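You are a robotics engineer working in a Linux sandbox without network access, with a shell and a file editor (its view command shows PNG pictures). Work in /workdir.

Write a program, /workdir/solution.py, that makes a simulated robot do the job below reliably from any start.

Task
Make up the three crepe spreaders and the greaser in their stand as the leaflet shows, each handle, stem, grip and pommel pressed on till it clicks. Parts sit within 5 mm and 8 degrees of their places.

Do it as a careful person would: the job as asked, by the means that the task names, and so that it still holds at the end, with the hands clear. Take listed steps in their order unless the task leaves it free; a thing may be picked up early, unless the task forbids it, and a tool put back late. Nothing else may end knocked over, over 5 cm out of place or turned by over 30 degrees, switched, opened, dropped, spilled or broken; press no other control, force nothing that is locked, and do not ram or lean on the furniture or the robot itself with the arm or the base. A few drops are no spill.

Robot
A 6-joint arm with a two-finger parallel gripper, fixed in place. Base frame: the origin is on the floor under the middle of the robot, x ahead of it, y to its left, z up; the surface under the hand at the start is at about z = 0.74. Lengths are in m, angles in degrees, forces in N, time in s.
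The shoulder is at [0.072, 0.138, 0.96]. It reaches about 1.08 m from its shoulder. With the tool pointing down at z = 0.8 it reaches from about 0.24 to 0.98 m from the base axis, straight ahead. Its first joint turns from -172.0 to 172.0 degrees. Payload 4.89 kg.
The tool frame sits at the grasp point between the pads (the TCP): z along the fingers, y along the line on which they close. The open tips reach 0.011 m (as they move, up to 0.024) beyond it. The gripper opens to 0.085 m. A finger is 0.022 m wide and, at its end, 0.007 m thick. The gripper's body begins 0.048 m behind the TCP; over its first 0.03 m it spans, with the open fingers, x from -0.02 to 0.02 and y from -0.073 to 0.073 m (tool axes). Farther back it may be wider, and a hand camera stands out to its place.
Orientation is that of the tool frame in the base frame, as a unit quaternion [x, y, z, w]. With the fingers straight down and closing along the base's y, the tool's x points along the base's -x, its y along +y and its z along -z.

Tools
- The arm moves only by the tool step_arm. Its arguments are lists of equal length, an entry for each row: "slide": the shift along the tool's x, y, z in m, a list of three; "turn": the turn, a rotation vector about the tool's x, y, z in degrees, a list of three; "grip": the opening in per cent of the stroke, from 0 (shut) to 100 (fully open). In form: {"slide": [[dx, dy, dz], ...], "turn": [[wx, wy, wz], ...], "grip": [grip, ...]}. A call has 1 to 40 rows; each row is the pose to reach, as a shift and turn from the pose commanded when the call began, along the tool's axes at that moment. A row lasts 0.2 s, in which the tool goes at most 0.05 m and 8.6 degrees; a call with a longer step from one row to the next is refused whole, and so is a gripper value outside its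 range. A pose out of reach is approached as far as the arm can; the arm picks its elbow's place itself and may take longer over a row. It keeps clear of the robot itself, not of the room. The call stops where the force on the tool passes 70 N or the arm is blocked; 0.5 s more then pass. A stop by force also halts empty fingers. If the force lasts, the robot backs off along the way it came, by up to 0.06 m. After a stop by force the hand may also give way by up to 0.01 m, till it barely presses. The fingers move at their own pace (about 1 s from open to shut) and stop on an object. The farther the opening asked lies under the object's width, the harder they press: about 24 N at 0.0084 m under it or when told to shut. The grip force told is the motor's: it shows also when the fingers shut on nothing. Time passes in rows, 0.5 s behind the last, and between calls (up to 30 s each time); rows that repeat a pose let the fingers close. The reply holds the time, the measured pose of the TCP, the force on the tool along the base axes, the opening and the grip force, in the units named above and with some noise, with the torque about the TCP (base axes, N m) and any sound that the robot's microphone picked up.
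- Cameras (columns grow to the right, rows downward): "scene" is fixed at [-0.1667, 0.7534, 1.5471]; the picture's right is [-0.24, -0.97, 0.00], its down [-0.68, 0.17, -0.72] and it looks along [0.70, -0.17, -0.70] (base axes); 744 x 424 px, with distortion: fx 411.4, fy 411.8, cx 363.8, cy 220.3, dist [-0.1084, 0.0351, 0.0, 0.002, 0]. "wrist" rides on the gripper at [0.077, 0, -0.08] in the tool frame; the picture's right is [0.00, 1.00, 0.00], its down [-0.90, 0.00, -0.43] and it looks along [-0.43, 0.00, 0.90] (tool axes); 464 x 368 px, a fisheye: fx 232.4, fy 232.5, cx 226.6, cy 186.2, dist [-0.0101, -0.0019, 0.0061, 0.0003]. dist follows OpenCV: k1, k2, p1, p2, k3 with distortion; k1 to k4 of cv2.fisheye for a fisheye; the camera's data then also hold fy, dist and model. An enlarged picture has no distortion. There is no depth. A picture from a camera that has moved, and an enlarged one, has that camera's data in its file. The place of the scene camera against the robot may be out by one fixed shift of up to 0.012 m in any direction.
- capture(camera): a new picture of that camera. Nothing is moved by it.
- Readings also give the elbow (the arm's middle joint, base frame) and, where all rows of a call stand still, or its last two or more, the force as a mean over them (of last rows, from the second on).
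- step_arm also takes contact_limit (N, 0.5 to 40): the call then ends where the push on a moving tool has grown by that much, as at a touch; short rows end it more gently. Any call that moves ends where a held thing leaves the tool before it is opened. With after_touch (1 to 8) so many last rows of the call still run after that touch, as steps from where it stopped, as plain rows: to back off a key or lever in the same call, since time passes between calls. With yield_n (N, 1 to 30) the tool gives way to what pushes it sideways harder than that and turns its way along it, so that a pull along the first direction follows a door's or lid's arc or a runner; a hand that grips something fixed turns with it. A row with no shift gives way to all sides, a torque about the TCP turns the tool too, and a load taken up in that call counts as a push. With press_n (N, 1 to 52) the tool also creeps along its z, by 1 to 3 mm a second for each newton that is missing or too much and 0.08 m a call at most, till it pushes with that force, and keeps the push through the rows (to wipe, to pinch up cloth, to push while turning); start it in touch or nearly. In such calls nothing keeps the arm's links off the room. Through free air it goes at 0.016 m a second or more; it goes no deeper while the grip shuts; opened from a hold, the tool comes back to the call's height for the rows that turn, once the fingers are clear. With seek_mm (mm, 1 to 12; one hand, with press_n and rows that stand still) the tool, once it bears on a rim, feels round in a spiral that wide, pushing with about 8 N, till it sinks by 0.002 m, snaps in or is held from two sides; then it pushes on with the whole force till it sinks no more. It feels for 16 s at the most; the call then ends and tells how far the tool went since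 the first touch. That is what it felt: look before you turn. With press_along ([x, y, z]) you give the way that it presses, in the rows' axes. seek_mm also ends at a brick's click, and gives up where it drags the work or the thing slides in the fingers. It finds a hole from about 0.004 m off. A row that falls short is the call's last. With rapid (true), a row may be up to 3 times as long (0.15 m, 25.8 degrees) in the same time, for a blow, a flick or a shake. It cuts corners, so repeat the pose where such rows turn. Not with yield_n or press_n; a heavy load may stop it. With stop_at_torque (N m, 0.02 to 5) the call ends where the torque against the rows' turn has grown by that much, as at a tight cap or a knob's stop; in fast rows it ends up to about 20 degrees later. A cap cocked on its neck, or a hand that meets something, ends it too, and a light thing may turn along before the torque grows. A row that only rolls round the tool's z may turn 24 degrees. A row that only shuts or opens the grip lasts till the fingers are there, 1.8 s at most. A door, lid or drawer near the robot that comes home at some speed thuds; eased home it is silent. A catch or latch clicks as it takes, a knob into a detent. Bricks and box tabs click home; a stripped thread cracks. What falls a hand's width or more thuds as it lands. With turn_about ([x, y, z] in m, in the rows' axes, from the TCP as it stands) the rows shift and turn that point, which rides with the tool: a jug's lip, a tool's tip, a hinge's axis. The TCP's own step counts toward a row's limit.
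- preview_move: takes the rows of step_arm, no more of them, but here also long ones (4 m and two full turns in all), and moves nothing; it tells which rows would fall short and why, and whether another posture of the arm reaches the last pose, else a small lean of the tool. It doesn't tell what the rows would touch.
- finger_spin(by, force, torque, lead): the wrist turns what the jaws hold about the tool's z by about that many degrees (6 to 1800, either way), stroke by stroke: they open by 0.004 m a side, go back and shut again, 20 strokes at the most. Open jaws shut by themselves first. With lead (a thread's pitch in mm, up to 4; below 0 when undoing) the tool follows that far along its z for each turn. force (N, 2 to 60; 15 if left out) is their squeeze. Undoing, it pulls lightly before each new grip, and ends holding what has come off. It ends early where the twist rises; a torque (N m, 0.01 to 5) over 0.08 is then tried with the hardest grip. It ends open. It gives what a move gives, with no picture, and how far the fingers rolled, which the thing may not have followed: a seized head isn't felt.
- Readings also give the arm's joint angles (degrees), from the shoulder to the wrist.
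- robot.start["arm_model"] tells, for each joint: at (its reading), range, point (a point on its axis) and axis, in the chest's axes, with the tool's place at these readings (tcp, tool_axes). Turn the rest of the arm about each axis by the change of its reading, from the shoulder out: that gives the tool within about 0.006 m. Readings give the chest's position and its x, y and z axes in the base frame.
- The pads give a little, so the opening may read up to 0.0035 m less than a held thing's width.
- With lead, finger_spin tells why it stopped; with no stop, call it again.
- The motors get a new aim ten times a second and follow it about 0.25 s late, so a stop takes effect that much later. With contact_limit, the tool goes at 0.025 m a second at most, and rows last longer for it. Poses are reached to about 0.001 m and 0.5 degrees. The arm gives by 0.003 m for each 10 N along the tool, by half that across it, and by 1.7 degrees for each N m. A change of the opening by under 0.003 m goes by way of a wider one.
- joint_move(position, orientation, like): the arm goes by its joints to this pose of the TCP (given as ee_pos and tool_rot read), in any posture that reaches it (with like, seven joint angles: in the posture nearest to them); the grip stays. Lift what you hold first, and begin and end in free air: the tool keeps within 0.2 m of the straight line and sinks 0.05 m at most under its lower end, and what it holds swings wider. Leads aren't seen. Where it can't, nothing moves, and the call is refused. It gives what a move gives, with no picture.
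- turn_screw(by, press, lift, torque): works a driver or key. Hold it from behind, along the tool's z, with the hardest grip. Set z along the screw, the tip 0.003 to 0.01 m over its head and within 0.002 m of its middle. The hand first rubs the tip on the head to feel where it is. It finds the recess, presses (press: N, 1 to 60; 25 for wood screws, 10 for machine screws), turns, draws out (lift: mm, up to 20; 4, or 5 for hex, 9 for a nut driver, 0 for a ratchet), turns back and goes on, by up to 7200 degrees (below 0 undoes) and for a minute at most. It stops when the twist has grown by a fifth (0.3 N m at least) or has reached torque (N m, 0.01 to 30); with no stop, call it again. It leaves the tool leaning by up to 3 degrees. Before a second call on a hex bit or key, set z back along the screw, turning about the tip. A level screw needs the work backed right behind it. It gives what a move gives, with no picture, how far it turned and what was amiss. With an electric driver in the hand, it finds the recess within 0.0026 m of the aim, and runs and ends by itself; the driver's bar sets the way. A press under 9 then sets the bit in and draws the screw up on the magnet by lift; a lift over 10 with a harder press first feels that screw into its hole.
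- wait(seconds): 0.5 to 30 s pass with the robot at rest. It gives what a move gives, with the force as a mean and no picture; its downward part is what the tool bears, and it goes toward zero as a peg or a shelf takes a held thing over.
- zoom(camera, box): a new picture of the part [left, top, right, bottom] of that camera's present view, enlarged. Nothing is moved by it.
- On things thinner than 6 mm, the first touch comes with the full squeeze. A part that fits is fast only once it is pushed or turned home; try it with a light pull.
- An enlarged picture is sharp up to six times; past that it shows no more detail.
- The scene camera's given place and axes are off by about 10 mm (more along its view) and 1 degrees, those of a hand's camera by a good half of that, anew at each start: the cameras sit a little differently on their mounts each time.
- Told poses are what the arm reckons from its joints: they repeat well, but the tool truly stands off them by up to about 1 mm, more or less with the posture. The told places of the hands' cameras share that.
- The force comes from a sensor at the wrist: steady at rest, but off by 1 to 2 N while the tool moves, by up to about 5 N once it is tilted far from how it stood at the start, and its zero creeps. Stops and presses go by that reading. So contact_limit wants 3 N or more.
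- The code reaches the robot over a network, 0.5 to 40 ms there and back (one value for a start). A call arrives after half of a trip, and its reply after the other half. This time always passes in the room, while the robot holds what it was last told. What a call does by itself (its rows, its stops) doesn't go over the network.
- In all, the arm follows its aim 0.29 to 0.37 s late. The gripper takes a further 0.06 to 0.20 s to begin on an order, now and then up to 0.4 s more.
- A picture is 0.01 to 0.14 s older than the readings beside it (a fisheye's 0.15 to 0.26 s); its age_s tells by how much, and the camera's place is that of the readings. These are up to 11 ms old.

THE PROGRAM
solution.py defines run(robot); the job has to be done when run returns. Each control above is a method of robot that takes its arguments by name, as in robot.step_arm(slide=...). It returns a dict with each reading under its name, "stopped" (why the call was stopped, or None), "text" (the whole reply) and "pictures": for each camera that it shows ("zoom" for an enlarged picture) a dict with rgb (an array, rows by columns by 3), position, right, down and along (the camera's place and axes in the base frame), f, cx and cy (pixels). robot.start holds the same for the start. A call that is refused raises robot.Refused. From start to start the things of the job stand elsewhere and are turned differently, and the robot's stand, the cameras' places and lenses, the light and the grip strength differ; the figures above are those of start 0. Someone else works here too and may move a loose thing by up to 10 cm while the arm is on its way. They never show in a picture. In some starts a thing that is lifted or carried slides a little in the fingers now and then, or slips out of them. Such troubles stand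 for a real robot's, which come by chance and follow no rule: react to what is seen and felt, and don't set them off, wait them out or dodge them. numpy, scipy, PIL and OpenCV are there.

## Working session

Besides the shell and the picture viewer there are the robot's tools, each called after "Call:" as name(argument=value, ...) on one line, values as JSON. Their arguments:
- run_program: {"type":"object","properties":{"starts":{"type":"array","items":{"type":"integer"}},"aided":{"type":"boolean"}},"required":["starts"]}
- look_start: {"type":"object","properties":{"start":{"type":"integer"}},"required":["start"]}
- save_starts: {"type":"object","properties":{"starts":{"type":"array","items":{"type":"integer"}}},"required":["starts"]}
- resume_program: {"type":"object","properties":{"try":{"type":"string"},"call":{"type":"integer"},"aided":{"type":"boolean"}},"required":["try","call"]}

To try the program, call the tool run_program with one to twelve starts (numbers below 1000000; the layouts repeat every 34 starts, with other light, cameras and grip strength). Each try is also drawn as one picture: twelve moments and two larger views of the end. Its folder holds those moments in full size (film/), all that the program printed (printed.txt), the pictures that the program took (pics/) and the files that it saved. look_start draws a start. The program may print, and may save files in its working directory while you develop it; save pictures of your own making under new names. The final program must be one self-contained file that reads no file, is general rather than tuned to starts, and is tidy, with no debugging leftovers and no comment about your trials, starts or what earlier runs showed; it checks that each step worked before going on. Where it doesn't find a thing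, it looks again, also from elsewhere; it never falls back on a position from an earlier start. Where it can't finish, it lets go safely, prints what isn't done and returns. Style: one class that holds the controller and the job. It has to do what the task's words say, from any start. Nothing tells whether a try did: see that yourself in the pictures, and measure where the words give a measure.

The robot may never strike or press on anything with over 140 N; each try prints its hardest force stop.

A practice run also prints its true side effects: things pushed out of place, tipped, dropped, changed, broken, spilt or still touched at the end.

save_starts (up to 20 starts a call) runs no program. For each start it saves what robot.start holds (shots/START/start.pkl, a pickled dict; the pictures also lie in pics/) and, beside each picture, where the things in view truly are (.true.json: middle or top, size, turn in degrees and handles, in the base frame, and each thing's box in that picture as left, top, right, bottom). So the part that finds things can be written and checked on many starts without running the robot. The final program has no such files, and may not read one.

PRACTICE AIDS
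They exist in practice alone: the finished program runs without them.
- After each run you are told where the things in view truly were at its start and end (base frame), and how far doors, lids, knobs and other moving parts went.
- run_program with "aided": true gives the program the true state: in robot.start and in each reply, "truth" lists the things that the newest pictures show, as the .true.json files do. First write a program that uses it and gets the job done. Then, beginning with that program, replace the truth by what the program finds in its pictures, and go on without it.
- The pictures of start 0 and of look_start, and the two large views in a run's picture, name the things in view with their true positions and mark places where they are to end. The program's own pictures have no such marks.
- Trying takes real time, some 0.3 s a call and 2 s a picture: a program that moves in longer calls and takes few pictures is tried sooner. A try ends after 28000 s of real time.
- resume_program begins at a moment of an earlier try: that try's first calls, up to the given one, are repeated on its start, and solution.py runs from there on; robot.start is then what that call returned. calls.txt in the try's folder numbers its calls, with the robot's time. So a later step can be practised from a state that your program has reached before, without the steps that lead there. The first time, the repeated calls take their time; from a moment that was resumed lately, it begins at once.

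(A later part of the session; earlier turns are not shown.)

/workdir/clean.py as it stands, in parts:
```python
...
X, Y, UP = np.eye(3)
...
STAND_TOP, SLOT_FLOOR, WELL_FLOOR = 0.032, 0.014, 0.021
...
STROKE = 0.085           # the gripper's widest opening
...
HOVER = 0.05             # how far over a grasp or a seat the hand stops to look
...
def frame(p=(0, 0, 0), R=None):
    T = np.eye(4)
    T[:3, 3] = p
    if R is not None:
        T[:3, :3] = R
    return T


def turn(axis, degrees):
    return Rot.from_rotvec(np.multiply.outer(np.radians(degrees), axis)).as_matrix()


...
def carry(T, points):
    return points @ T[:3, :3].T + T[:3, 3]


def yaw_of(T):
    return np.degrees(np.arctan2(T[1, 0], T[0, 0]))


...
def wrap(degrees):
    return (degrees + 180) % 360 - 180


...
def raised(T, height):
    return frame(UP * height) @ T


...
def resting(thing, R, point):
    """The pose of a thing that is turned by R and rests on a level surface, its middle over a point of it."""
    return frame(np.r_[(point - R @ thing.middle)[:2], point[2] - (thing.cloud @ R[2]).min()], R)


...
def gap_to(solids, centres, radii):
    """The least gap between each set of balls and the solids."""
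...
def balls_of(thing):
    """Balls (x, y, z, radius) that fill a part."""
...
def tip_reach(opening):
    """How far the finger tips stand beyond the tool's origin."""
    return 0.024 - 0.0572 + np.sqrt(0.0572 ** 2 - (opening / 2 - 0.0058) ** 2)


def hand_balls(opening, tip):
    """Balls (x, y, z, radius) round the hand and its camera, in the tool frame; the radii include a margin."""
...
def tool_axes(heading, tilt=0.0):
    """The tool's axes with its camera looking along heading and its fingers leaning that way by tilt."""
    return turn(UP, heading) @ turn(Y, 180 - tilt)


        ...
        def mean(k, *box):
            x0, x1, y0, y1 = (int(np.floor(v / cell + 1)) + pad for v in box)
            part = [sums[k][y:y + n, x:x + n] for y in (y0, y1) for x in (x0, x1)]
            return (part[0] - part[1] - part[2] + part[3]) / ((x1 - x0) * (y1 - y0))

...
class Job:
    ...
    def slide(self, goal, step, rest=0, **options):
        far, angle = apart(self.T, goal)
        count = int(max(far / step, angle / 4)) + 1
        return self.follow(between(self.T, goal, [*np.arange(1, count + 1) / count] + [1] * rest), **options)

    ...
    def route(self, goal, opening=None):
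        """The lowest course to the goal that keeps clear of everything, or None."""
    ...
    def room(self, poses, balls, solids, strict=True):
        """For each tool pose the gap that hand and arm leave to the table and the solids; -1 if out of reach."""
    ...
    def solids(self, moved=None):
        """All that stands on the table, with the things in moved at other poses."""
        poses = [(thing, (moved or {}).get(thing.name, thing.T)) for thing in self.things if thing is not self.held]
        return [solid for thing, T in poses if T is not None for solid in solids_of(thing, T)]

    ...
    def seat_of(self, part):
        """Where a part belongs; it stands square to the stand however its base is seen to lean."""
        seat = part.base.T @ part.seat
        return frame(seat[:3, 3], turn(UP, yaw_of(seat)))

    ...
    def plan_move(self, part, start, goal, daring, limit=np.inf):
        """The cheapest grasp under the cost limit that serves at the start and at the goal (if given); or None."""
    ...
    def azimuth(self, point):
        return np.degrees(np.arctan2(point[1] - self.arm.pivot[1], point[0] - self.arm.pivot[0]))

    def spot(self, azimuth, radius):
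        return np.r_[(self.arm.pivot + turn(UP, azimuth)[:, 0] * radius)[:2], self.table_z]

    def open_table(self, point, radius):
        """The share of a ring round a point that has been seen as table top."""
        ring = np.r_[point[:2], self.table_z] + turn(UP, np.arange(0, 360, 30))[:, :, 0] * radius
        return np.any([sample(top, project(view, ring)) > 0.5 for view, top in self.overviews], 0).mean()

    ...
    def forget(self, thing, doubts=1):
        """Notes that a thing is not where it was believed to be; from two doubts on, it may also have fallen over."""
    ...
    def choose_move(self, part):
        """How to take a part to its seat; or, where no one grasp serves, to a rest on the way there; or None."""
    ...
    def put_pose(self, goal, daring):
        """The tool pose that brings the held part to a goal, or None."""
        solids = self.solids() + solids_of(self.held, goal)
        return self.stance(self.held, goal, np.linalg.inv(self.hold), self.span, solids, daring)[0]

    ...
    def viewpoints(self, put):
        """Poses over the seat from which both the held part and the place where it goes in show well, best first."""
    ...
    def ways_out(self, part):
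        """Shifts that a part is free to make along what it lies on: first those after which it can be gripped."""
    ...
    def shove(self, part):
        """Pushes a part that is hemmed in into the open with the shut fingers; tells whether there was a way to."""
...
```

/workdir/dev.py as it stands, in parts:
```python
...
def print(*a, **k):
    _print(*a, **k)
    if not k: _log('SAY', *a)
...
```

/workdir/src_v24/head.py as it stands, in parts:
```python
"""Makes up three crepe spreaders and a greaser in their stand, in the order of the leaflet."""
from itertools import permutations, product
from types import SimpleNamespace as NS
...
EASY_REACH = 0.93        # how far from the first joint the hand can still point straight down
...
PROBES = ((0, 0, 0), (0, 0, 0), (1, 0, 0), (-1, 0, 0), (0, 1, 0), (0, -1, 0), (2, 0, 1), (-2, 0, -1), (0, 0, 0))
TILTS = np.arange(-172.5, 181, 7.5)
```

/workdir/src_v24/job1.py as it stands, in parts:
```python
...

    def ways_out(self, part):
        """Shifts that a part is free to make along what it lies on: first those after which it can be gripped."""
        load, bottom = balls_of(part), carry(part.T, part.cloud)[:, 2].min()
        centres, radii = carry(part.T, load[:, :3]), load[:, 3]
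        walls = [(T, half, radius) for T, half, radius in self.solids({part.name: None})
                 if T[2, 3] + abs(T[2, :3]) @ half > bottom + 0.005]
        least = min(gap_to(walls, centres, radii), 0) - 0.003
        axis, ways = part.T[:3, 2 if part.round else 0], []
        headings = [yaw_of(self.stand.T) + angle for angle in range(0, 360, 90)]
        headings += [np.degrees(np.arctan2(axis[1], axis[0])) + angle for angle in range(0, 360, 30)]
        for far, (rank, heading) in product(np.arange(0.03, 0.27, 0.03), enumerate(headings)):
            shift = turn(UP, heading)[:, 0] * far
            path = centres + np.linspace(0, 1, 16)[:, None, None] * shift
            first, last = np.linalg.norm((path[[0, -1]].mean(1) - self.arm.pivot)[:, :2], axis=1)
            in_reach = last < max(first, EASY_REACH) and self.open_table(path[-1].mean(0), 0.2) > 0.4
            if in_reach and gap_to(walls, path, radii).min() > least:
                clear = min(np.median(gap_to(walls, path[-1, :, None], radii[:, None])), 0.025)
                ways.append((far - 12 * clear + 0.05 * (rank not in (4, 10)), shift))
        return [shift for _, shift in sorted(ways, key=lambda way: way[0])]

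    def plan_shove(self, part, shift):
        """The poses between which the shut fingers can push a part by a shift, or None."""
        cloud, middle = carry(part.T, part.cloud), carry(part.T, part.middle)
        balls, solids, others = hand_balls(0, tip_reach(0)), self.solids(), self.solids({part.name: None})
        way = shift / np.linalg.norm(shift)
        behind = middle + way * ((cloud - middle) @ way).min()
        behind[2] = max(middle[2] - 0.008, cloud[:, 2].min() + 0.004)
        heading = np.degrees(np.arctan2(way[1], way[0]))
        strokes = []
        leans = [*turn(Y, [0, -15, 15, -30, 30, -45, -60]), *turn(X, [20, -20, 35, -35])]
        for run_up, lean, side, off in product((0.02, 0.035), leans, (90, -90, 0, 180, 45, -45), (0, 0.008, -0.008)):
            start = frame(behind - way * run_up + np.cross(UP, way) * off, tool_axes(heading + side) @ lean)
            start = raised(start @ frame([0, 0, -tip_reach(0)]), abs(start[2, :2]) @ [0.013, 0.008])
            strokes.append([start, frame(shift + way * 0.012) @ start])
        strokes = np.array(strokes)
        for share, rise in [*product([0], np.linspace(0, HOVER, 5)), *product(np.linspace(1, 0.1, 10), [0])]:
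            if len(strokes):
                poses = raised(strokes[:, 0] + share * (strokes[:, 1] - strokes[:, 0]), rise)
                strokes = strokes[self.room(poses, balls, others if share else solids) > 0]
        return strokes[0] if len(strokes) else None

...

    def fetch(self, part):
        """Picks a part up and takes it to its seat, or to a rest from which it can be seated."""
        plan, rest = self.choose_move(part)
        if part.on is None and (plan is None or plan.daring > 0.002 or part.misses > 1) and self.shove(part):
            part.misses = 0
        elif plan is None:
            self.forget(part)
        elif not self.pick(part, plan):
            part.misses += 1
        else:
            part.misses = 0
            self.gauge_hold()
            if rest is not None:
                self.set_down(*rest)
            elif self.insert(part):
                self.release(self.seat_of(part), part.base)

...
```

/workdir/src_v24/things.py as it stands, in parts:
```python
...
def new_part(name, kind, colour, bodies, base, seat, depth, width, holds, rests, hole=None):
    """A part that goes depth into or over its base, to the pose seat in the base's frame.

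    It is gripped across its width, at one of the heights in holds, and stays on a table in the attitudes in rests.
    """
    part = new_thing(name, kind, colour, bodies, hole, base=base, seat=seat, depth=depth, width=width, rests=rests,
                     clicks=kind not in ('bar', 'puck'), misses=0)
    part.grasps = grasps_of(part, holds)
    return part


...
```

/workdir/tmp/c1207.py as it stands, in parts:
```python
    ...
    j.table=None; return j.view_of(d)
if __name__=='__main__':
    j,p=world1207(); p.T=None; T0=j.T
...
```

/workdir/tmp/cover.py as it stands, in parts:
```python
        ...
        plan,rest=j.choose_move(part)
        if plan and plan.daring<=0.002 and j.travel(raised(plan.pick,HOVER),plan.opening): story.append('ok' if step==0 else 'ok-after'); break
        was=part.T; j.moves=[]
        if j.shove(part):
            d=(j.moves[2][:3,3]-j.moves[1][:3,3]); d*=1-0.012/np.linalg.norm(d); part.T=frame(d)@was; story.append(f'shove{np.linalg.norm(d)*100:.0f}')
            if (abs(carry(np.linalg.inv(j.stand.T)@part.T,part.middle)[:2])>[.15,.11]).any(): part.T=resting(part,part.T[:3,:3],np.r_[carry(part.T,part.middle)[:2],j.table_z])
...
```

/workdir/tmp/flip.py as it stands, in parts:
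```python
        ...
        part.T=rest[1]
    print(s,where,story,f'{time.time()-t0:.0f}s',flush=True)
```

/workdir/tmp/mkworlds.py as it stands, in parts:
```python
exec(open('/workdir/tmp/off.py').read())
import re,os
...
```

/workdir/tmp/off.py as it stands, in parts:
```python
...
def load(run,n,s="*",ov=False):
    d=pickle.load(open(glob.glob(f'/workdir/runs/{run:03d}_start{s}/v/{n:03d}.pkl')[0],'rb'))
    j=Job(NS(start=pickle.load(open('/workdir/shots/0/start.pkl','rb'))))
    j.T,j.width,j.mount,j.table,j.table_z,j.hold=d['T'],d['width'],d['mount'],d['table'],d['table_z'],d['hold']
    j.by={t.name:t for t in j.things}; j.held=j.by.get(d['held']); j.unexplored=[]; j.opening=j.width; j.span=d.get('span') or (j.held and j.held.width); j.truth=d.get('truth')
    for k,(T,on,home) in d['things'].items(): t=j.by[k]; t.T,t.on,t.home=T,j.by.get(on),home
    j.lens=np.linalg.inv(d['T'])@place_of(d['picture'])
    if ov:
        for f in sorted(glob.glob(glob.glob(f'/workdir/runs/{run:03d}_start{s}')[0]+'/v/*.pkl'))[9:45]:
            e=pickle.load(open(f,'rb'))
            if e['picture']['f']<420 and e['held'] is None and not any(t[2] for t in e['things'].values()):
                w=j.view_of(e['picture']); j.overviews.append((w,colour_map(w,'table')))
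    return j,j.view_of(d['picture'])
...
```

```bash
cd /workdir && cat > tmp/mc.py <<'E'
import sys
exec(open('/workdir/tmp/off.py').read())
W=pickle.load(open('/workdir/tmp/worlds.pkl','rb'))
START=pickle.load(open('/workdir/shots/0/start.pkl','rb'))
def stage(lay,name):
    w=W[lay]; j=Job(NS(start=START)); j.by={t.name:t for t in j.things}; j.unexplored=[]; j.table_z=w['table_z']; j.mount=w['mount']; j.overviews=w['over']
    k=[p.name for p in j.parts].index(name)
    for t in j.things:
        i=next((i for i,p in enumerate(j.parts) if p is t),None)
        T,on,home=w['end' if i is None or i<k else 'first'][t.name]; t.T,t.on,t.home=T,j.by.get(on),i is not None and i<k
    part=j.by[name]; part.first=carry(part.T,part.middle); part.T=part.on=None
    c=j.stand.T[:3,3]; j.T=frame(j.spot(j.azimuth(c),0.6)+UP*0.38,tool_axes(j.azimuth(c),5)); j.width=j.opening=STROKE
    return j,part
def scatter(j,part,rng,sigma=0.08):
    seat=j.seat_of(part)[:3,3]
    while True:
        R=turn(UP,rng.uniform(0,360))@part.rests[1 if len(part.rests)>2 and rng.uniform()<0.6 else rng.choice(len(part.rests))]
        p=part.first+(seat-part.first)*np.clip(rng.uniform(-0.5,1.7),0,1)+rng.normal(0,sigma,3)
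        p[2]=j.table_z
        if (abs(carry(np.linalg.inv(j.stand.T),p)[:2])<[.145,.105]).all(): p[2]+=STAND_TOP
        elif (abs(carry(np.linalg.inv(j.rack.T),p)[:2])<[.115,.027]).all(): p[2]+=0.036
        elif j.open_table(p,0.03)<0.3: continue
        T=resting(part,R,p); pts=carry(T,part.cloud); pts=np.r_[pts,(pts+pts.mean(0))/2]
        if gap_to(j.solids(),(pts+UP*0.0015)[None],0)[0]>0: return T
def dry(j):
    j.moves=[]
    def travel(goal,opening=None):
        if j.route(goal,opening) is None: return False
        j.moves.append(goal); return True
    j.travel=travel; j.slide=lambda goal,*a,**k:(j.moves.append(goal),True)[1]
def outcome(j,part):
    story=[]; dry(j)
    for step in range(4):
        plan,rest=j.choose_move(part)
        if plan and plan.daring<=0.002 and j.travel(raised(plan.pick,HOVER),plan.opening): story.append('ok' if step==0 else 'ok-after'); break
        was=part.T; j.moves=[]
        if j.shove(part):
            d=(j.moves[2][:3,3]-j.moves[1][:3,3]); d*=1-0.012/np.linalg.norm(d); part.T=frame(d)@was; story.append(f'shove{np.linalg.norm(d)*100:.0f}')
            if (abs(carry(np.linalg.inv(j.stand.T)@part.T,part.middle)[:2])>[.15,.11]).any(): part.T=resting(part,part.T[:3,:3],np.r_[carry(part.T,part.middle)[:2],j.table_z])
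        else: story.append('NONE' if not plan else 'daring' if j.travel(raised(plan.pick,HOVER),plan.opening) else 'NOROUTE'); break
    return story
def describe(j,part,T):
    m=carry(T,part.middle)
    return f"stand{(carry(np.linalg.inv(j.stand.T),m)*1e3).round()} leaf{(carry(np.linalg.inv(j.leaflet.T),m)[:2]*1e3).round()} r{np.linalg.norm((m-j.arm.pivot)[:2]):.2f} up{T[2,2]:.1f}"
if __name__=='__main__':
    out,seed,count=sys.argv[1],int(sys.argv[2]),int(sys.argv[3]); bad=[]
    for kind in sys.argv[4:]:
        rng=np.random.default_rng(seed); tally={}
        for c in range(count):
            lay=int(rng.choice(sorted(W))); name=rng.choice([n for n in W[0]['end'] if n.endswith(kind)])
            j,part=stage(lay,name); T=part.T=scatter(j,part,rng); t0=time.time()
            story=outcome(j,part); tally[story[-1]]=tally.get(story[-1],0)+1
            if not story[-1].startswith('ok'):
                bad.append((lay,str(name),T,story)); print(lay,name,describe(j,part,T),story,f'{time.time()-t0:.0f}s',flush=True)
        print('##',kind,tally,flush=True); pickle.dump(bad,open(out,'wb'))
E
export OMP_NUM_THREADS=1 OPENBLAS_NUM_THREADS=1
(timeout 560 python tmp/mc.py tmp/bad1.pkl 1 100 grip pommel puck > tmp/mc1.txt 2>&1 &) ; timeout 560 python tmp/mc.py tmp/bad2.pkl 1 100 stem handle bar > tmp/mc2.txt 2>&1; sleep 5; cat tmp/mc1.txt tmp/mc2.txt
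```

```text
4 blue grip stand[-16.  -3.  43.] leaf[ 255. -253.] r0.80 up0.0 ['shove3', 'shove3', 'shove3', 'shove3'] 19s
0 green grip stand[-17.  40.  44.] leaf[ 213. -390.] r0.70 up0.0 ['shove3', 'shove3', 'shove9', 'shove6'] 30s
3 green grip stand[ 386. -367.   11.] leaf[572. -90.] r1.08 up0.0 ['NONE'] 3s
3 green grip stand[ 457. -187.   17.] leaf[399.  -6.] r1.11 up-1.0 ['NONE'] 3s
22 green grip stand[-82. -28.  44.] leaf[ 360. -189.] r0.84 up0.0 ['NONE'] 4s
6 blue grip stand[-171.  100.   12.] leaf[ 394. -371.] r0.64 up0.0 ['daring'] 7s
## grip {'ok': 87, 'shove3': 1, 'ok-after': 7, 'shove6': 1, 'NONE': 3, 'daring': 1}
## stem {'ok': 94, 'ok-after': 6}
24 short handle stand[-47.  -2.  38.] leaf[ 221. -284.] r0.84 up0.0 ['shove3', 'NONE'] 28s
4 long handle stand[-28. 221.   5.] leaf[228. -30.] r1.03 up0.0 ['NONE'] 2s
0 medium handle stand[ 250. -390.    5.] leaf[492.  32.] r1.13 up0.0 ['NONE'] 3s
## handle {'ok': 93, 'NONE': 3, 'ok-after': 4}
25 long bar stand[-128.    7.  122.] leaf[ 300. -184.] r0.82 up0.0 ['shove3', 'shove3', 'shove3', 'shove3'] 13s
## bar {'ok': 98, 'ok-after': 1, 'shove3': 1}
```

```bash
cd /workdir && cat tmp/mc1.txt | tail -n +8; cat > tmp/hard.py <<'E'
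__name__='x'
exec(open('/workdir/tmp/mc.py').read())
def cases():
    j,p=stage(17,'red grip'); p.T=resting(p,turn(UP,-44)@turn(Y,90),np.array([0.976,-0.372,j.table_z])); yield '1207',j,p
    for f in ('tmp/bad1.pkl','tmp/bad2.pkl'):
        for lay,name,T,story in pickle.load(open(f,'rb')):
            j,p=stage(lay,name); p.T=T
            if np.linalg.norm((carry(T,p.middle)-j.arm.pivot)[:2])<1.09: yield f'{lay} {name} {describe(j,p,T)}',j,p
E
cat > tmp/a2.py <<'E'
exec(open('/workdir/tmp/hard.py').read())
Rs=np.stack([tool_axes(h,t)@turn(X,s) for h in range(0,360,10) for t in range(-70,71,10) for s in (0,-20,20)])
for label,j,p in cases():
    S=j.solids(); load_=balls_of(p); cs=carry(p.T,load_[:,:3]); pick=np.unique(np.linspace(0,len(cs)-1,7).astype(int)); out={}
    cloud=carry(p.T,p.cloud); t0=time.time()
    for c in (cs[pick] if p.height>0.05 or p.kind=='bar' else [carry(p.T,p.middle)]):
      for w in (p.width+0.008,p.width+0.02,p.width+0.032):
        if w>STROKE: continue
        for depth in (0.012,0.005):
            poses=np.stack([frame(c,R)@frame([0,0,depth-tip_reach(p.width)]) for R in Rs]); b=hand_balls(w,tip_reach(p.width))
            g=j.room(poses,b,S); k=g>-0.002; poses,g=poses[k],g[k]
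            if not len(g): continue
            for mode in ('up','axis'):
                gg=g.copy()
                for d in (0.017,0.033,0.05): gg=np.minimum(gg,j.room(raised(poses,d) if mode=='up' else poses@frame([0,0,-d]),b,S))
                i=gg.argmax()
                if gg[i]>out.get(mode,(-1,))[0]: out[mode]=(gg[i],(gg>-0.002).sum(),w,depth,poses[i])
    print(label,f'{time.time()-t0:.0f}s')
    for m,(g,n,w,d,T) in out.items(): print(f'    {m} gap {g*1e3:.1f} n{n} w{w:.3f} d{d} tilt {np.degrees(np.arccos(-T[2,2])):.0f} slant {T[2,1]:.2f} y.axis {abs(T[:3,1]@p.T[:3,2]):.2f} route {j.route(raised(T,HOVER) if m=="up" else T@frame([0,0,-HOVER]),w) is not None}')
E
OMP_NUM_THREADS=1 python tmp/a2.py
```

```text
7 black pommel stand[ 51. -50.  47.] leaf[ 263. -332.] r0.60 up0.4 ['shove3', 'shove3', 'shove3', 'shove3'] 95s
1207 0s
4 blue grip stand[-16.  -3.  43.] leaf[ 255. -253.] r0.80 up0.0 1s
0 green grip stand[-17.  40.  44.] leaf[ 213. -390.] r0.70 up0.0 1s
3 green grip stand[ 386. -367.   11.] leaf[572. -90.] r1.08 up0.0 0s
22 green grip stand[-82. -28.  44.] leaf[ 360. -189.] r0.84 up0.0 1s
6 blue grip stand[-171.  100.   12.] leaf[ 394. -371.] r0.64 up0.0 1s
    up gap 0.5 n6 w0.055 d0.005 tilt 10 slant 0.00 y.axis 0.71 route True
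    axis gap 0.3 n4 w0.055 d0.005 tilt 10 slant 0.00 y.axis 0.71 route True
24 short handle stand[-47.  -2.  38.] leaf[ 221. -284.] r0.84 up0.0 5s
    up gap -1.1 n5 w0.045 d0.005 tilt 0 slant 0.00 y.axis 0.70 route True
    axis gap -1.1 n5 w0.045 d0.005 tilt 0 slant 0.00 y.axis 0.70 route True
4 long handle stand[-28. 221.   5.] leaf[228. -30.] r1.03 up0.0 1s
25 long bar stand[-128.    7.  122.] leaf[ 300. -184.] r0.82 up0.0 9s
    up gap 13.6 n428 w0.050 d0.012 tilt 0 slant 0.00 y.axis 0.06 route True
    axis gap 13.6 n419 w0.050 d0.012 tilt 0 slant 0.00 y.axis 0.06 route True
```

```bash
cd /workdir && python - <<'E'
import json,glob,numpy as np
np.set_printoptions(precision=3,suppress=True)
for s,lo,hi in ((1207,276,306),(1214,280,305)):
    for f in sorted(glob.glob(f'runs/030_start{s}/pics/*zoom.json')):
        n=int(f.split('/')[-1][:3])
        if lo<=n<=hi:
            d=json.load(open(f)); p=np.array(d['position']); r=np.array(d['right'])*(232-d['cx'])/d['f']+np.array(d['down'])*(232-d['cy'])/d['f']+np.array(d['along'])
            print(s,n,p,p+r*(0.78-p[2])/r[2],d['f'])
E
cat > tmp/a3.py <<'E'
exec(open('/workdir/tmp/hard.py').read())
j,p=stage(17,'red grip'); p.T=frame([0.601,-0.762,j.table_z])
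plan,rest=j.choose_move(p); j.T=raised(plan.pick,HOVER); j.held,j.hold,j.span=p,np.linalg.inv(plan.pick)@p.T,plan.width; j.width=plan.width
put=j.put_pose(j.seat_of(p),0.003); rows=j.route(j.viewpoints(put)[0])
for T in rows[::2]: print(T[:3,3]*1e3, carry(np.linalg.inv(j.stand.T),T[:3,3])*1e3, np.linalg.norm((T[:3,3]-j.arm.pivot)[:2]).round(2))
E
python tmp/a3.py
```

```text
1207 286 [ 0.559 -0.687  0.89 ] [ 0.596 -0.755  0.78 ] 297.1
1207 287 [ 0.559 -0.687  0.89 ] [ 0.595 -0.757  0.78 ] 1300.9
1207 292 [ 0.557 -0.685  0.89 ] [ 0.619 -0.799  0.78 ] 852.9
1207 295 [ 0.633 -0.611  1.102] [ 0.851 -0.465  0.78 ] 889.8
1207 298 [ 0.591 -0.304  1.073] [ 0.878 -0.471  0.78 ] 781.5
1207 300 [ 0.877 -0.184  1.101] [ 0.86  -0.452  0.78 ] 938.6
1207 302 [ 0.67  -0.346  1.193] [ 0.826 -0.458  0.78 ] 379.7
1207 304 [ 0.725 -0.477  1.08 ] [ 0.972 -0.372  0.78 ] 1123.2
1214 286 [0.622 0.545 0.925] [0.697 0.547 0.78 ] 939.7
1214 287 [0.622 0.545 0.925] [0.696 0.547 0.78 ] 934.3
1214 289 [0.819 0.339 0.953] [0.913 0.358 0.78 ] 314.2
1214 290 [0.819 0.339 0.953] [0.91  0.356 0.78 ] 994.2
1214 295 [0.818 0.339 0.954] [0.957 0.366 0.78 ] 652.0
1214 298 [0.867 0.177 1.101] [0.851 0.456 0.78 ] 679.0
1214 301 [0.582 0.299 1.072] [0.855 0.428 0.78 ] 618.2
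1214 303 [0.624 0.604 1.102] [0.864 0.419 0.78 ] 620.1
[ 608.58 -765.34  819.8 ] [425.17 185.71  81.06] 0.94
[ 630.84 -757.88  819.8 ] [404.19 196.26  81.  ] 0.95
[ 635.9  -754.    820.09] [397.87 197.11  81.28] 0.95
[ 642.4  -748.64  822.31] [389.49 197.94  83.49] 0.95
[ 654.56 -738.31  826.54] [373.58 199.3   87.68] 0.95
[ 671.43 -723.33  832.51] [351.05 200.73  93.61] 0.95
[ 691.98 -703.98  840.  ] [322.82 201.69 101.04] 0.95
[ 715.16 -680.55  848.76] [289.85 201.65 109.73] 0.94
[ 739.94 -653.42  858.54] [253.13 200.13 119.45] 0.94
[ 763.37 -620.71  869.11] [213.38 193.73 129.96] 0.94
[ 782.35 -581.13  880.23] [171.9  179.33 141.02] 0.93
[ 799.63 -540.03  891.64] [130.55 162.65 152.4 ] 0.92
[ 814.73 -498.38  903.12] [ 90.33 144.04 163.84] 0.9
[ 827.39 -457.18  914.42] [ 52.15 124.02 175.1 ] 0.89
[ 837.53 -417.44  925.29] [ 16.79 103.23 185.95] 0.88
[ 845.22 -380.14  935.5 ] [-15.11  82.42 196.14] 0.87
[ 850.71 -346.24  944.8 ] [-43.06  62.45 205.43] 0.86
[ 854.34 -316.63  952.95] [-66.64  44.18 213.57] 0.86
[ 856.53 -292.19  959.71] [-85.54  28.52 220.33] 0.85
[ 857.7  -273.73  964.84] [-99.47  16.35 225.46] 0.84
[ 858.22 -262.05  968.1 ] [-108.12    8.5   228.71] 0.84
[ 858.36 -257.98  969.23] [-111.12    5.73  229.85] 0.84
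[ 858.36 -257.98  969.23] [-111.12    5.73  229.85] 0.84
```

```bash
cd /workdir && cat tmp/mc1.txt | tail -n +9; cat > tmp/a4.py <<'E'
exec(open('/workdir/tmp/hard.py').read())
Rs=np.stack([tool_axes(h,t)@turn(UP,r) for h in range(0,360,15) for t in (0,15,30,40,50,60,70) for r in range(0,360,45) if t or not r])
for label,j,p in cases():
    S=j.solids(); O=j.solids({p.name:None}); b=hand_balls(0,tip_reach(0)); t0=time.time()
    cloud,mid=carry(p.T,p.cloud),carry(p.T,p.middle); print(label)
    ways=j.ways_out(p); heads=sorted({round(np.degrees(np.arctan2(w[1],w[0]))) for w in ways})
    for h in heads:
        way=turn(UP,h)[:,0]; far=max(np.linalg.norm(w) for w in ways if abs(wrap(np.degrees(np.arctan2(w[1],w[0]))-h))<1)
        behind=mid+way*((cloud-mid)@way).min(); behind[2]=max(mid[2]-0.008,cloud[:,2].min()+0.004); best=None
        for run in (0.012,0.02,0.03):
            P0=np.stack([raised(frame(behind-way*run,R)@frame([0,0,-tip_reach(0)]),abs(R[2,:2])@[0.013,0.008]) for R in Rs])
            P0=P0[j.room(P0,b,S)>0]
            for mode in ('up','axis'):
                Q=P0
                for d in (0.017,0.033,0.05):
                    if len(Q): Q=Q[j.room(raised(Q,d) if mode=='up' else Q@frame([0,0,-d]),b,S)>0]
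                got=-1
                for d in np.arange(0,far+0.013,0.01):
                    if len(Q): Q=Q[j.room(frame(way*(d+run-0.012))@Q,b,O)>0]
                    if len(Q): got=d; last=Q[0]
                if got>=0.02 and (best is None or got>best[0]): best=(got,mode,run,np.degrees(np.arccos(-last[2,2])).round(),np.degrees(np.arctan2(last[1,2],last[0,2])).round())
        if best: print('   heading',h,'free',round(far,2),best, 'then grasp', bool(j.plan_move(p,frame(way*min(far,best[0]))@p.T,None,0.002)))
    print('   ',time.time()-t0)
E
OMP_NUM_THREADS=1 python tmp/a4.py 2>&1 | sed 's/np.float64//g'
```

```text
11 black pommel stand[-12.  17.  47.] leaf[ 197. -320.] r0.64 up0.4 ['shove3', 'shove3', 'shove3', 'shove3'] 40s
1207
   heading 135 free 0.03 ((0.02), 'up', 0.02, (60.0), (30.0)) then grasp False
   heading 136 free 0.03 ((0.02), 'up', 0.02, (60.0), (30.0)) then grasp False
    1.282029151916504
4 blue grip stand[-16.  -3.  43.] leaf[ 255. -253.] r0.80 up0.0
   heading 43 free 0.12 ((0.07), 'up', 0.012, (50.0), (45.0)) then grasp False
   heading 53 free 0.03 ((0.04), 'up', 0.012, (40.0), (45.0)) then grasp False
    3.474921703338623
0 green grip stand[-17.  40.  44.] leaf[ 213. -390.] r0.70 up0.0
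   heading -21 free 0.27 ((0.09), 'up', 0.012, (40.0), (-30.0)) then grasp False
   heading -18 free 0.27 ((0.08), 'up', 0.012, (30.0), (-30.0)) then grasp False
   heading 159 free 0.27 ((0.28), 'up', 0.02, (40.0), (0.0)) then grasp True
   heading 162 free 0.27 ((0.04), 'up', 0.02, (40.0), (0.0)) then grasp True
    6.2830424308776855
3 green grip stand[ 386. -367.   11.] leaf[572. -90.] r1.08 up0.0
   heading 119 free 0.15 ((0.16), 'up', 0.02, (50.0), (30.0)) then grasp False
    0.7690651416778564
22 green grip stand[-82. -28.  44.] leaf[ 360. -189.] r0.84 up0.0
   heading -135 free 0.27 ((0.02), 'up', 0.02, (30.0), (-60.0)) then grasp False
   heading 45 free 0.09 ((0.03), 'up', 0.012, (50.0), (45.0)) then grasp True
    2.452869176864624
6 blue grip stand[-171.  100.   12.] leaf[ 394. -371.] r0.64 up0.0
    1.9952895641326904
24 short handle stand[-47.  -2.  38.] leaf[ 221. -284.] r0.84 up0.0
   heading 14 free 0.09 ((0.04), 'up', 0.012, (60.0), (0.0)) then grasp False
    8.996092081069946
4 long handle stand[-28. 221.   5.] leaf[228. -30.] r1.03 up0.0
   heading 149 free 0.06 ((0.07), 'up', 0.012, (40.0), (45.0)) then grasp False
    1.2005388736724854
25 long bar stand[-128.    7.  122.] leaf[ 300. -184.] r0.82 up0.0
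   heading -166 free 0.27 ((0.28), 'up', 0.02, (40.0), (90.0)) then grasp True
   heading -136 free 0.27 ((0.28), 'up', 0.012, (40.0), (-60.0)) then grasp True
   heading -106 free 0.27 ((0.28), 'up', 0.012, (50.0), (0.0)) then grasp True
   heading -102 free 0.15 ((0.16), 'up', 0.012, (50.0), (0.0)) then grasp True
   heading -76 free 0.27 ((0.28), 'up', 0.012, (30.0), (-75.0)) then grasp True
   heading -46 free 0.27 ((0.28), 'up', 0.012, (30.0), (0.0)) then grasp True
   heading -16 free 0.15 ((0.16), 'up', 0.012, (30.0), (0.0)) then grasp True
   heading -12 free 0.12 ((0.13), 'up', 0.012, (30.0), (0.0)) then grasp True
   heading 14 free 0.09 ((0.1), 'up', 0.012, (30.0), (0.0)) then grasp True
   heading 44 free 0.09 ((0.1), 'up', 0.012, (30.0), (0.0)) then grasp True
   heading 74 free 0.12 ((0.13), 'up', 0.012, (40.0), (0.0)) then grasp True
   heading 78 free 0.12 ((0.13), 'up', 0.012, (60.0), (0.0)) then grasp True
   heading 104 free 0.21 ((0.22), 'up', 0.012, (60.0), (45.0)) then grasp True
   heading 134 free 0.27 ((0.28), 'up', 0.012, (50.0), (30.0)) then grasp True
   heading 164 free 0.27 ((0.28), 'up', 0.012, (50.0), (75.0)) then grasp True
   heading 168 free 0.27 ((0.28), 'up', 0.012, (40.0), (90.0)) then grasp True
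    55.726725339889526
```

```bash
cd /workdir && cat sub.py; cat tmp/mc1.txt | tail -n +10; python - <<'E'
s=open('/workdir/src/job1.py').read()
a=s.index("    def ways_out(self, part):"); b=s.index("    def fetch(self, part):")
new='''    def ways_out(self, part):
        """The ways along what it lies on that a part is free to go: each with its room after one step after another."""
        load, bottom = balls_of(part), carry(part.T, part.cloud)[:, 2].min()
        centres, radii = carry(part.T, load[:, :3]), load[:, 3]
        walls = [(T, half, radius) for T, half, radius in self.solids({part.name: None})
                 if T[2, 3] + abs(T[2, :3]) @ half > bottom + 0.005]
        least = min(gap_to(walls, centres, radii), 0) - 0.003
        axis = part.T[:3, 2 if part.round else 0]
        headings = np.r_[np.degrees(np.arctan2(axis[1], axis[0])) + np.array([0, 180, 90, 270]),
                         yaw_of(self.stand.T) + np.r_[0:360:90, 30:360:90, 60:360:90]]
        for way in turn(UP, headings)[:, :, 0]:
            path = centres + np.arange(28)[:, None, None] * SHOVE_STEP * way
            far = np.linalg.norm((path.mean(1) - self.arm.pivot)[:, :2], axis=1)
            free = (gap_to(walls, path, radii) > least) & (far <= max(far[0], EASY_REACH))
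            free &= [self.open_table(place.mean(0), 0.2) > min(0.4, self.open_table(path[0].mean(0), 0.2) - 0.01)
                     for place in path]
            rooms = np.median(gap_to(walls, path[:, :, None], radii[:, None]), 1)
            yield way, rooms[np.minimum.accumulate(free)][1:]

    def shove_starts(self, part, way):
        """The poses from which the shut fingers can begin to push a part one way, the most natural first."""
        cloud, middle = carry(part.T, part.cloud), carry(part.T, part.middle)
        behind = middle + way * ((cloud - middle) @ way).min()
        behind[2] = max(middle[2] - 0.008, cloud[:, 2].min() + 0.004)
        heading, starts = np.degrees(np.arctan2(way[1], way[0])), []
        for (side, tilt, roll), run_up, off in product(SHOVE_ATTITUDES, (0.02, 0.013), (0, 0.008, -0.008)):
            R = tool_axes(heading + side, tilt) @ turn(UP, roll)
            tips = behind - way * run_up + np.cross(UP, way) * off + UP * (abs(R[2, :2]) @ [0.013, 0.008])
            starts.append(frame(tips - R[:, 2] * tip_reach(0), R))
        starts, balls, solids = np.array(starts), hand_balls(0, tip_reach(0)), self.solids()
        for rise in np.linspace(0, HOVER, 5):
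            starts = starts[self.room(raised(starts, rise), balls, solids) > 0] if len(starts) else starts
        return starts

    def plan_shoves(self, part):
        """The pushes that a part can be given, the best first: its shift, and the hand's pose at the start."""
        balls, others, shoves = hand_balls(0, tip_reach(0)), self.solids({part.name: None}), []
        for rank, (way, rooms) in enumerate(self.ways_out(part)):
            starts = self.shove_starts(part, way) if len(rooms) > 1 else []
            for step, room in enumerate(rooms, 1):
                if len(starts):
                    starts = starts[self.room(frame(way * (step + 1) * SHOVE_STEP) @ starts, balls, others) > 0]
                if len(starts) and (step == 2 or step % 3 == 0):
                    cost = abs(step - 3) * SHOVE_STEP - 12 * min(room, 0.025) + 0.05 * (rank > 1) + starts[0, 2, 2] / 10
                    shoves.append(NS(shift=way * step * SHOVE_STEP, start=starts[0], cost=cost))
        return sorted(shoves, key=lambda shove: shove.cost)

    def shove(self, part):
        """Pushes a part that is hemmed in to where it can be gripped, or else to somewhere new; tells whether it did."""
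        shoves, middle = self.plan_shoves(part), carry(part.T, part.middle)
        part.haunts.append(middle)
        freeing = (shove for shove in shoves if self.plan_move(part, frame(shove.shift) @ part.T, None, 0.0))
        roaming = sorted(shoves, key=lambda shove: -np.linalg.norm(middle + shove.shift - part.haunts, axis=1).min())
        for shove in chain(freeing, roaming):
            if self.travel(raised(shove.start, HOVER), 0.0):
                if self.slide(shove.start, 0.005, contact_limit=4):
                    overrun = 1 + SHOVE_STEP / np.linalg.norm(shove.shift)
                    self.slide(frame(shove.shift * overrun) @ shove.start, 0.003, contact_limit=6)
                    self.slide(shove.start, 0.005, contact_limit=6)
                self.slide(raised(self.T, HOVER), 0.01)
                self.forget(part, 2)
                return True
        return False

'''
open('/workdir/src/job1.py','w').write(s[:a]+new+s[b:])
s=open('/workdir/src/head.py').read()
s=s.replace("from itertools import permutations, product","from itertools import chain, product")
s=s.replace("TILTS = np.arange(-172.5, 181, 7.5)\n","""TILTS = np.arange(-172.5, 181, 7.5)
# How a part is pushed: in steps of this length, with the hand turned by (heading from the push, tilt, roll).
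SHOVE_STEP = 0.01
SHOVE_ATTITUDES = [(side, tilt, roll) for tilt in (0, 15, 30, 40, 50, 60) for roll in (90, -90, 0, 180, 45, -45)
                   for side in sorted(range(-160, 181, 20), key=abs) if tilt or roll == 90]
""")
open('/workdir/src/head.py','w').write(s)
s=open('/workdir/src/things.py').read()
s=s.replace("clicks=kind not in ('bar', 'puck'), misses=0)","clicks=kind not in ('bar', 'puck'), misses=0, haunts=[])")
open('/workdir/src/things.py','w').write(s)
E
grep -n permutations src/*.py; ./build.sh
python - <<'E'
s=open('/workdir/tmp/mc.py').read()
s=s.replace("for step in range(4):","for step in range(6):").replace("d*=1-0.012/","d*=1-0.01/")
open('/workdir/tmp/mc.py','w').write(s)
E
cat > tmp/a5.py <<'E'
exec(open('/workdir/tmp/hard.py').read())
for i,(label,j,p) in enumerate(cases()):
    if len(sys.argv)>1 and i%2!=int(sys.argv[1]): continue
    t0=time.time(); story=outcome(j,p); print(label,story,describe(j,p,p.T) if p.T is not None else '',f'{time.time()-t0:.0f}s',flush=True)
E
export OMP_NUM_THREADS=1; pkill -f tmp/mc.py; (timeout 500 python tmp/a5.py 0 > tmp/h0.txt 2>&1 &); timeout 500 python tmp/a5.py 1 > tmp/h1.txt 2>&1; while pgrep -f tmp/a5.py >/dev/null; do sleep 2; done; cat tmp/h0.txt tmp/h1.txt
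```

```text
import os
def _p(f): return f if os.path.exists(f) else f'/workdir/src/{f}.py'
def sub(f,a,b,n=1):
    f=_p(f); s=open(f).read(); assert a in s,(f,a); open(f,'w').write(s.replace(a,b,n))
def cut(f,a,b,new):
    f=_p(f); s=open(f).read(); i=s.index(a); k=s.index(b,i+1) if b else len(s); open(f,'w').write(s[:i]+new+s[k:])
21 black pommel stand[ -6. -26.  48.] leaf[ 273. -265.] r0.72 up1.0 ['shove3', 'shove3', 'shove3', 'shove3'] 23s
6 black pommel stand[ 51. -49.  48.] leaf[ 175. -216.] r0.76 up0.4 ['shove3', 'shove3', 'shove3', 'shove3'] 56s
2155 solution.py
1207 ['shove2', 'shove2', 'NONE'] stand[-123.  132.   11.] leaf[ 223. -106.] r0.96 up0.0 13s
0 green grip stand[-17.  40.  44.] leaf[ 213. -390.] r0.70 up0.0 ['shove9', 'shove6', 'ok-after'] stand[ -17. -110.   43.] leaf[ 349. -328.] r0.76 up0.0 32s
22 green grip stand[-82. -28.  44.] leaf[ 360. -189.] r0.84 up0.0 ['shove3', 'ok-after'] stand[-82. -58.  44.] leaf[ 358. -159.] r0.87 up0.0 8s
24 short handle stand[-47.  -2.  38.] leaf[ 221. -284.] r0.84 up0.0 ['shove3', 'shove3', 'shove2', 'shove2', 'shove3', 'ok-after'] stand[-12.  83.  38.] leaf[ 262. -200.] r0.92 up0.0 63s
25 long bar stand[-128.    7.  122.] leaf[ 300. -184.] r0.82 up0.0 ['shove3', 'shove3', 'shove3', 'shove3', 'shove3', 'shove3'] stand[-182.  -19.   90.] leaf[ 281. -126.] r0.88 up0.0 135s
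4 blue grip stand[-16.  -3.  43.] leaf[ 255. -253.] r0.80 up0.0 ['shove6', 'shove3', 'shove2', 'shove2', 'shove3', 'shove2'] stand[-1. 41. 43.] leaf[ 267. -208.] r0.84 up0.0 41s
3 green grip stand[ 386. -367.   11.] leaf[572. -90.] r1.08 up0.0 ['shove24', 'shove3', 'ok-after'] stand[ 257. -546.   11.] leaf[ 742. -231.] r1.03 up0.0 10s
6 blue grip stand[-171.  100.   12.] leaf[ 394. -371.] r0.64 up0.0 ['shove2', 'NONE'] stand[-171.   80.   12.] leaf[ 394. -351.] r0.66 up0.0 10s
4 long handle stand[-28. 221.   5.] leaf[228. -30.] r1.03 up0.0 ['shove6', 'shove2', 'NONE'] stand[-105.  200.    5.] leaf[153. -57.] r1.01 up0.0 13s
```

```bash
cd /workdir && cat > tmp/a6.py <<'E'
exec(open('/workdir/tmp/hard.py').read())
Rs=np.stack([tool_axes(h,t)@turn(X,s) for h in range(0,360,15) for t in range(-60,61,12) for s in (0,-12,12,-24,24)])
def free(j,p,T):
    p.T=T; S=j.solids(); load_=balls_of(p); cs=carry(p.T,load_[:,:3]); pick=np.unique(np.linspace(0,len(cs)-1,7).astype(int)); out=(-1,)
    for c in (cs[pick] if p.height>0.05 or p.kind=='bar' else [carry(p.T,p.middle)]):
      for w in (p.width+0.008,p.width+0.02,p.width+0.032):
        if w>STROKE: continue
        for depth in (0.008,0.002):
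            poses=np.stack([frame(c,R)@frame([0,0,depth-tip_reach(p.width)]) for R in Rs]); b=hand_balls(w,tip_reach(p.width))
            g=j.room(poses,b,S); k=g>-0.004; poses,g=poses[k],g[k]
            if not len(g): continue
            for d in (0.017,0.033,0.05): g=np.minimum(g,j.room(raised(poses,d),b,S))
            i=g.argmax()
            if g[i]>out[0]: out=(g[i],(g>-0.002).sum(),w,depth,poses[i])
    if out[0]<-0.004: return 'none'
    g,n,w,d,T=out
    return f'gap {g*1e3:.1f} n{n} w{w:.3f} d{d} tilt {np.degrees(np.arccos(-T[2,2])):.0f} slant {T[2,1]:.2f} y.axis {abs(T[:3,1]@p.T[:3,2]):.2f} route {j.route(raised(T,HOVER),w) is not None}'
for i,(label,j,p) in enumerate(cases()):
    if p.kind=='bar' or i not in (0,1,5,7): continue
    print(label); T0=p.T; print('    here',free(j,p,T0)); p.T=T0
    for s in j.plan_shoves(p)[:6]:
        p.T=T0; print('   ',(s.shift*1e3).round(),free(j,p,frame(s.shift)@T0))
E
OMP_NUM_THREADS=1 timeout 550 python tmp/a6.py
```

```text
1207
    here gap -2.7 n0 w0.043 d0.002 tilt 49 slant -0.14 y.axis 0.92 route True
    [-5. 19.  0.] gap -2.8 n0 w0.043 d0.002 tilt 49 slant -0.14 y.axis 0.98 route True
4 blue grip stand[-16.  -3.  43.] leaf[ 255. -253.] r0.80 up0.0
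    here gap -0.7 n4 w0.031 d0.002 tilt 24 slant -0.41 y.axis 0.35 route True
    [22. 21.  0.] gap -2.9 n0 w0.031 d0.008 tilt 12 slant 0.21 y.axis 0.37 route True
    [28. 12.  0.] none
    [15. 14.  0.] none
    [18.  8.  0.] gap -3.7 n0 w0.031 d0.002 tilt 24 slant -0.41 y.axis 0.35 route True
    [44. 41.  0.] gap 0.3 n4 w0.031 d0.002 tilt 17 slant 0.20 y.axis 0.17 route False
6 blue grip stand[-171.  100.   12.] leaf[ 394. -371.] r0.64 up0.0
    here gap 0.4 n30 w0.043 d0.002 tilt 17 slant -0.20 y.axis 0.73 route True
    [15. 14.  0.] gap 6.1 n34 w0.055 d0.002 tilt 0 slant 0.00 y.axis 0.77 route True
4 long handle stand[-28. 221.   5.] leaf[228. -30.] r1.03 up0.0
    here none
    [-26.  15.   0.] none
    [-17.  10.   0.] none
    [-29.   9.   0.] none
    [-19.   6.   0.] none
    [-51.  31.   0.] none
```

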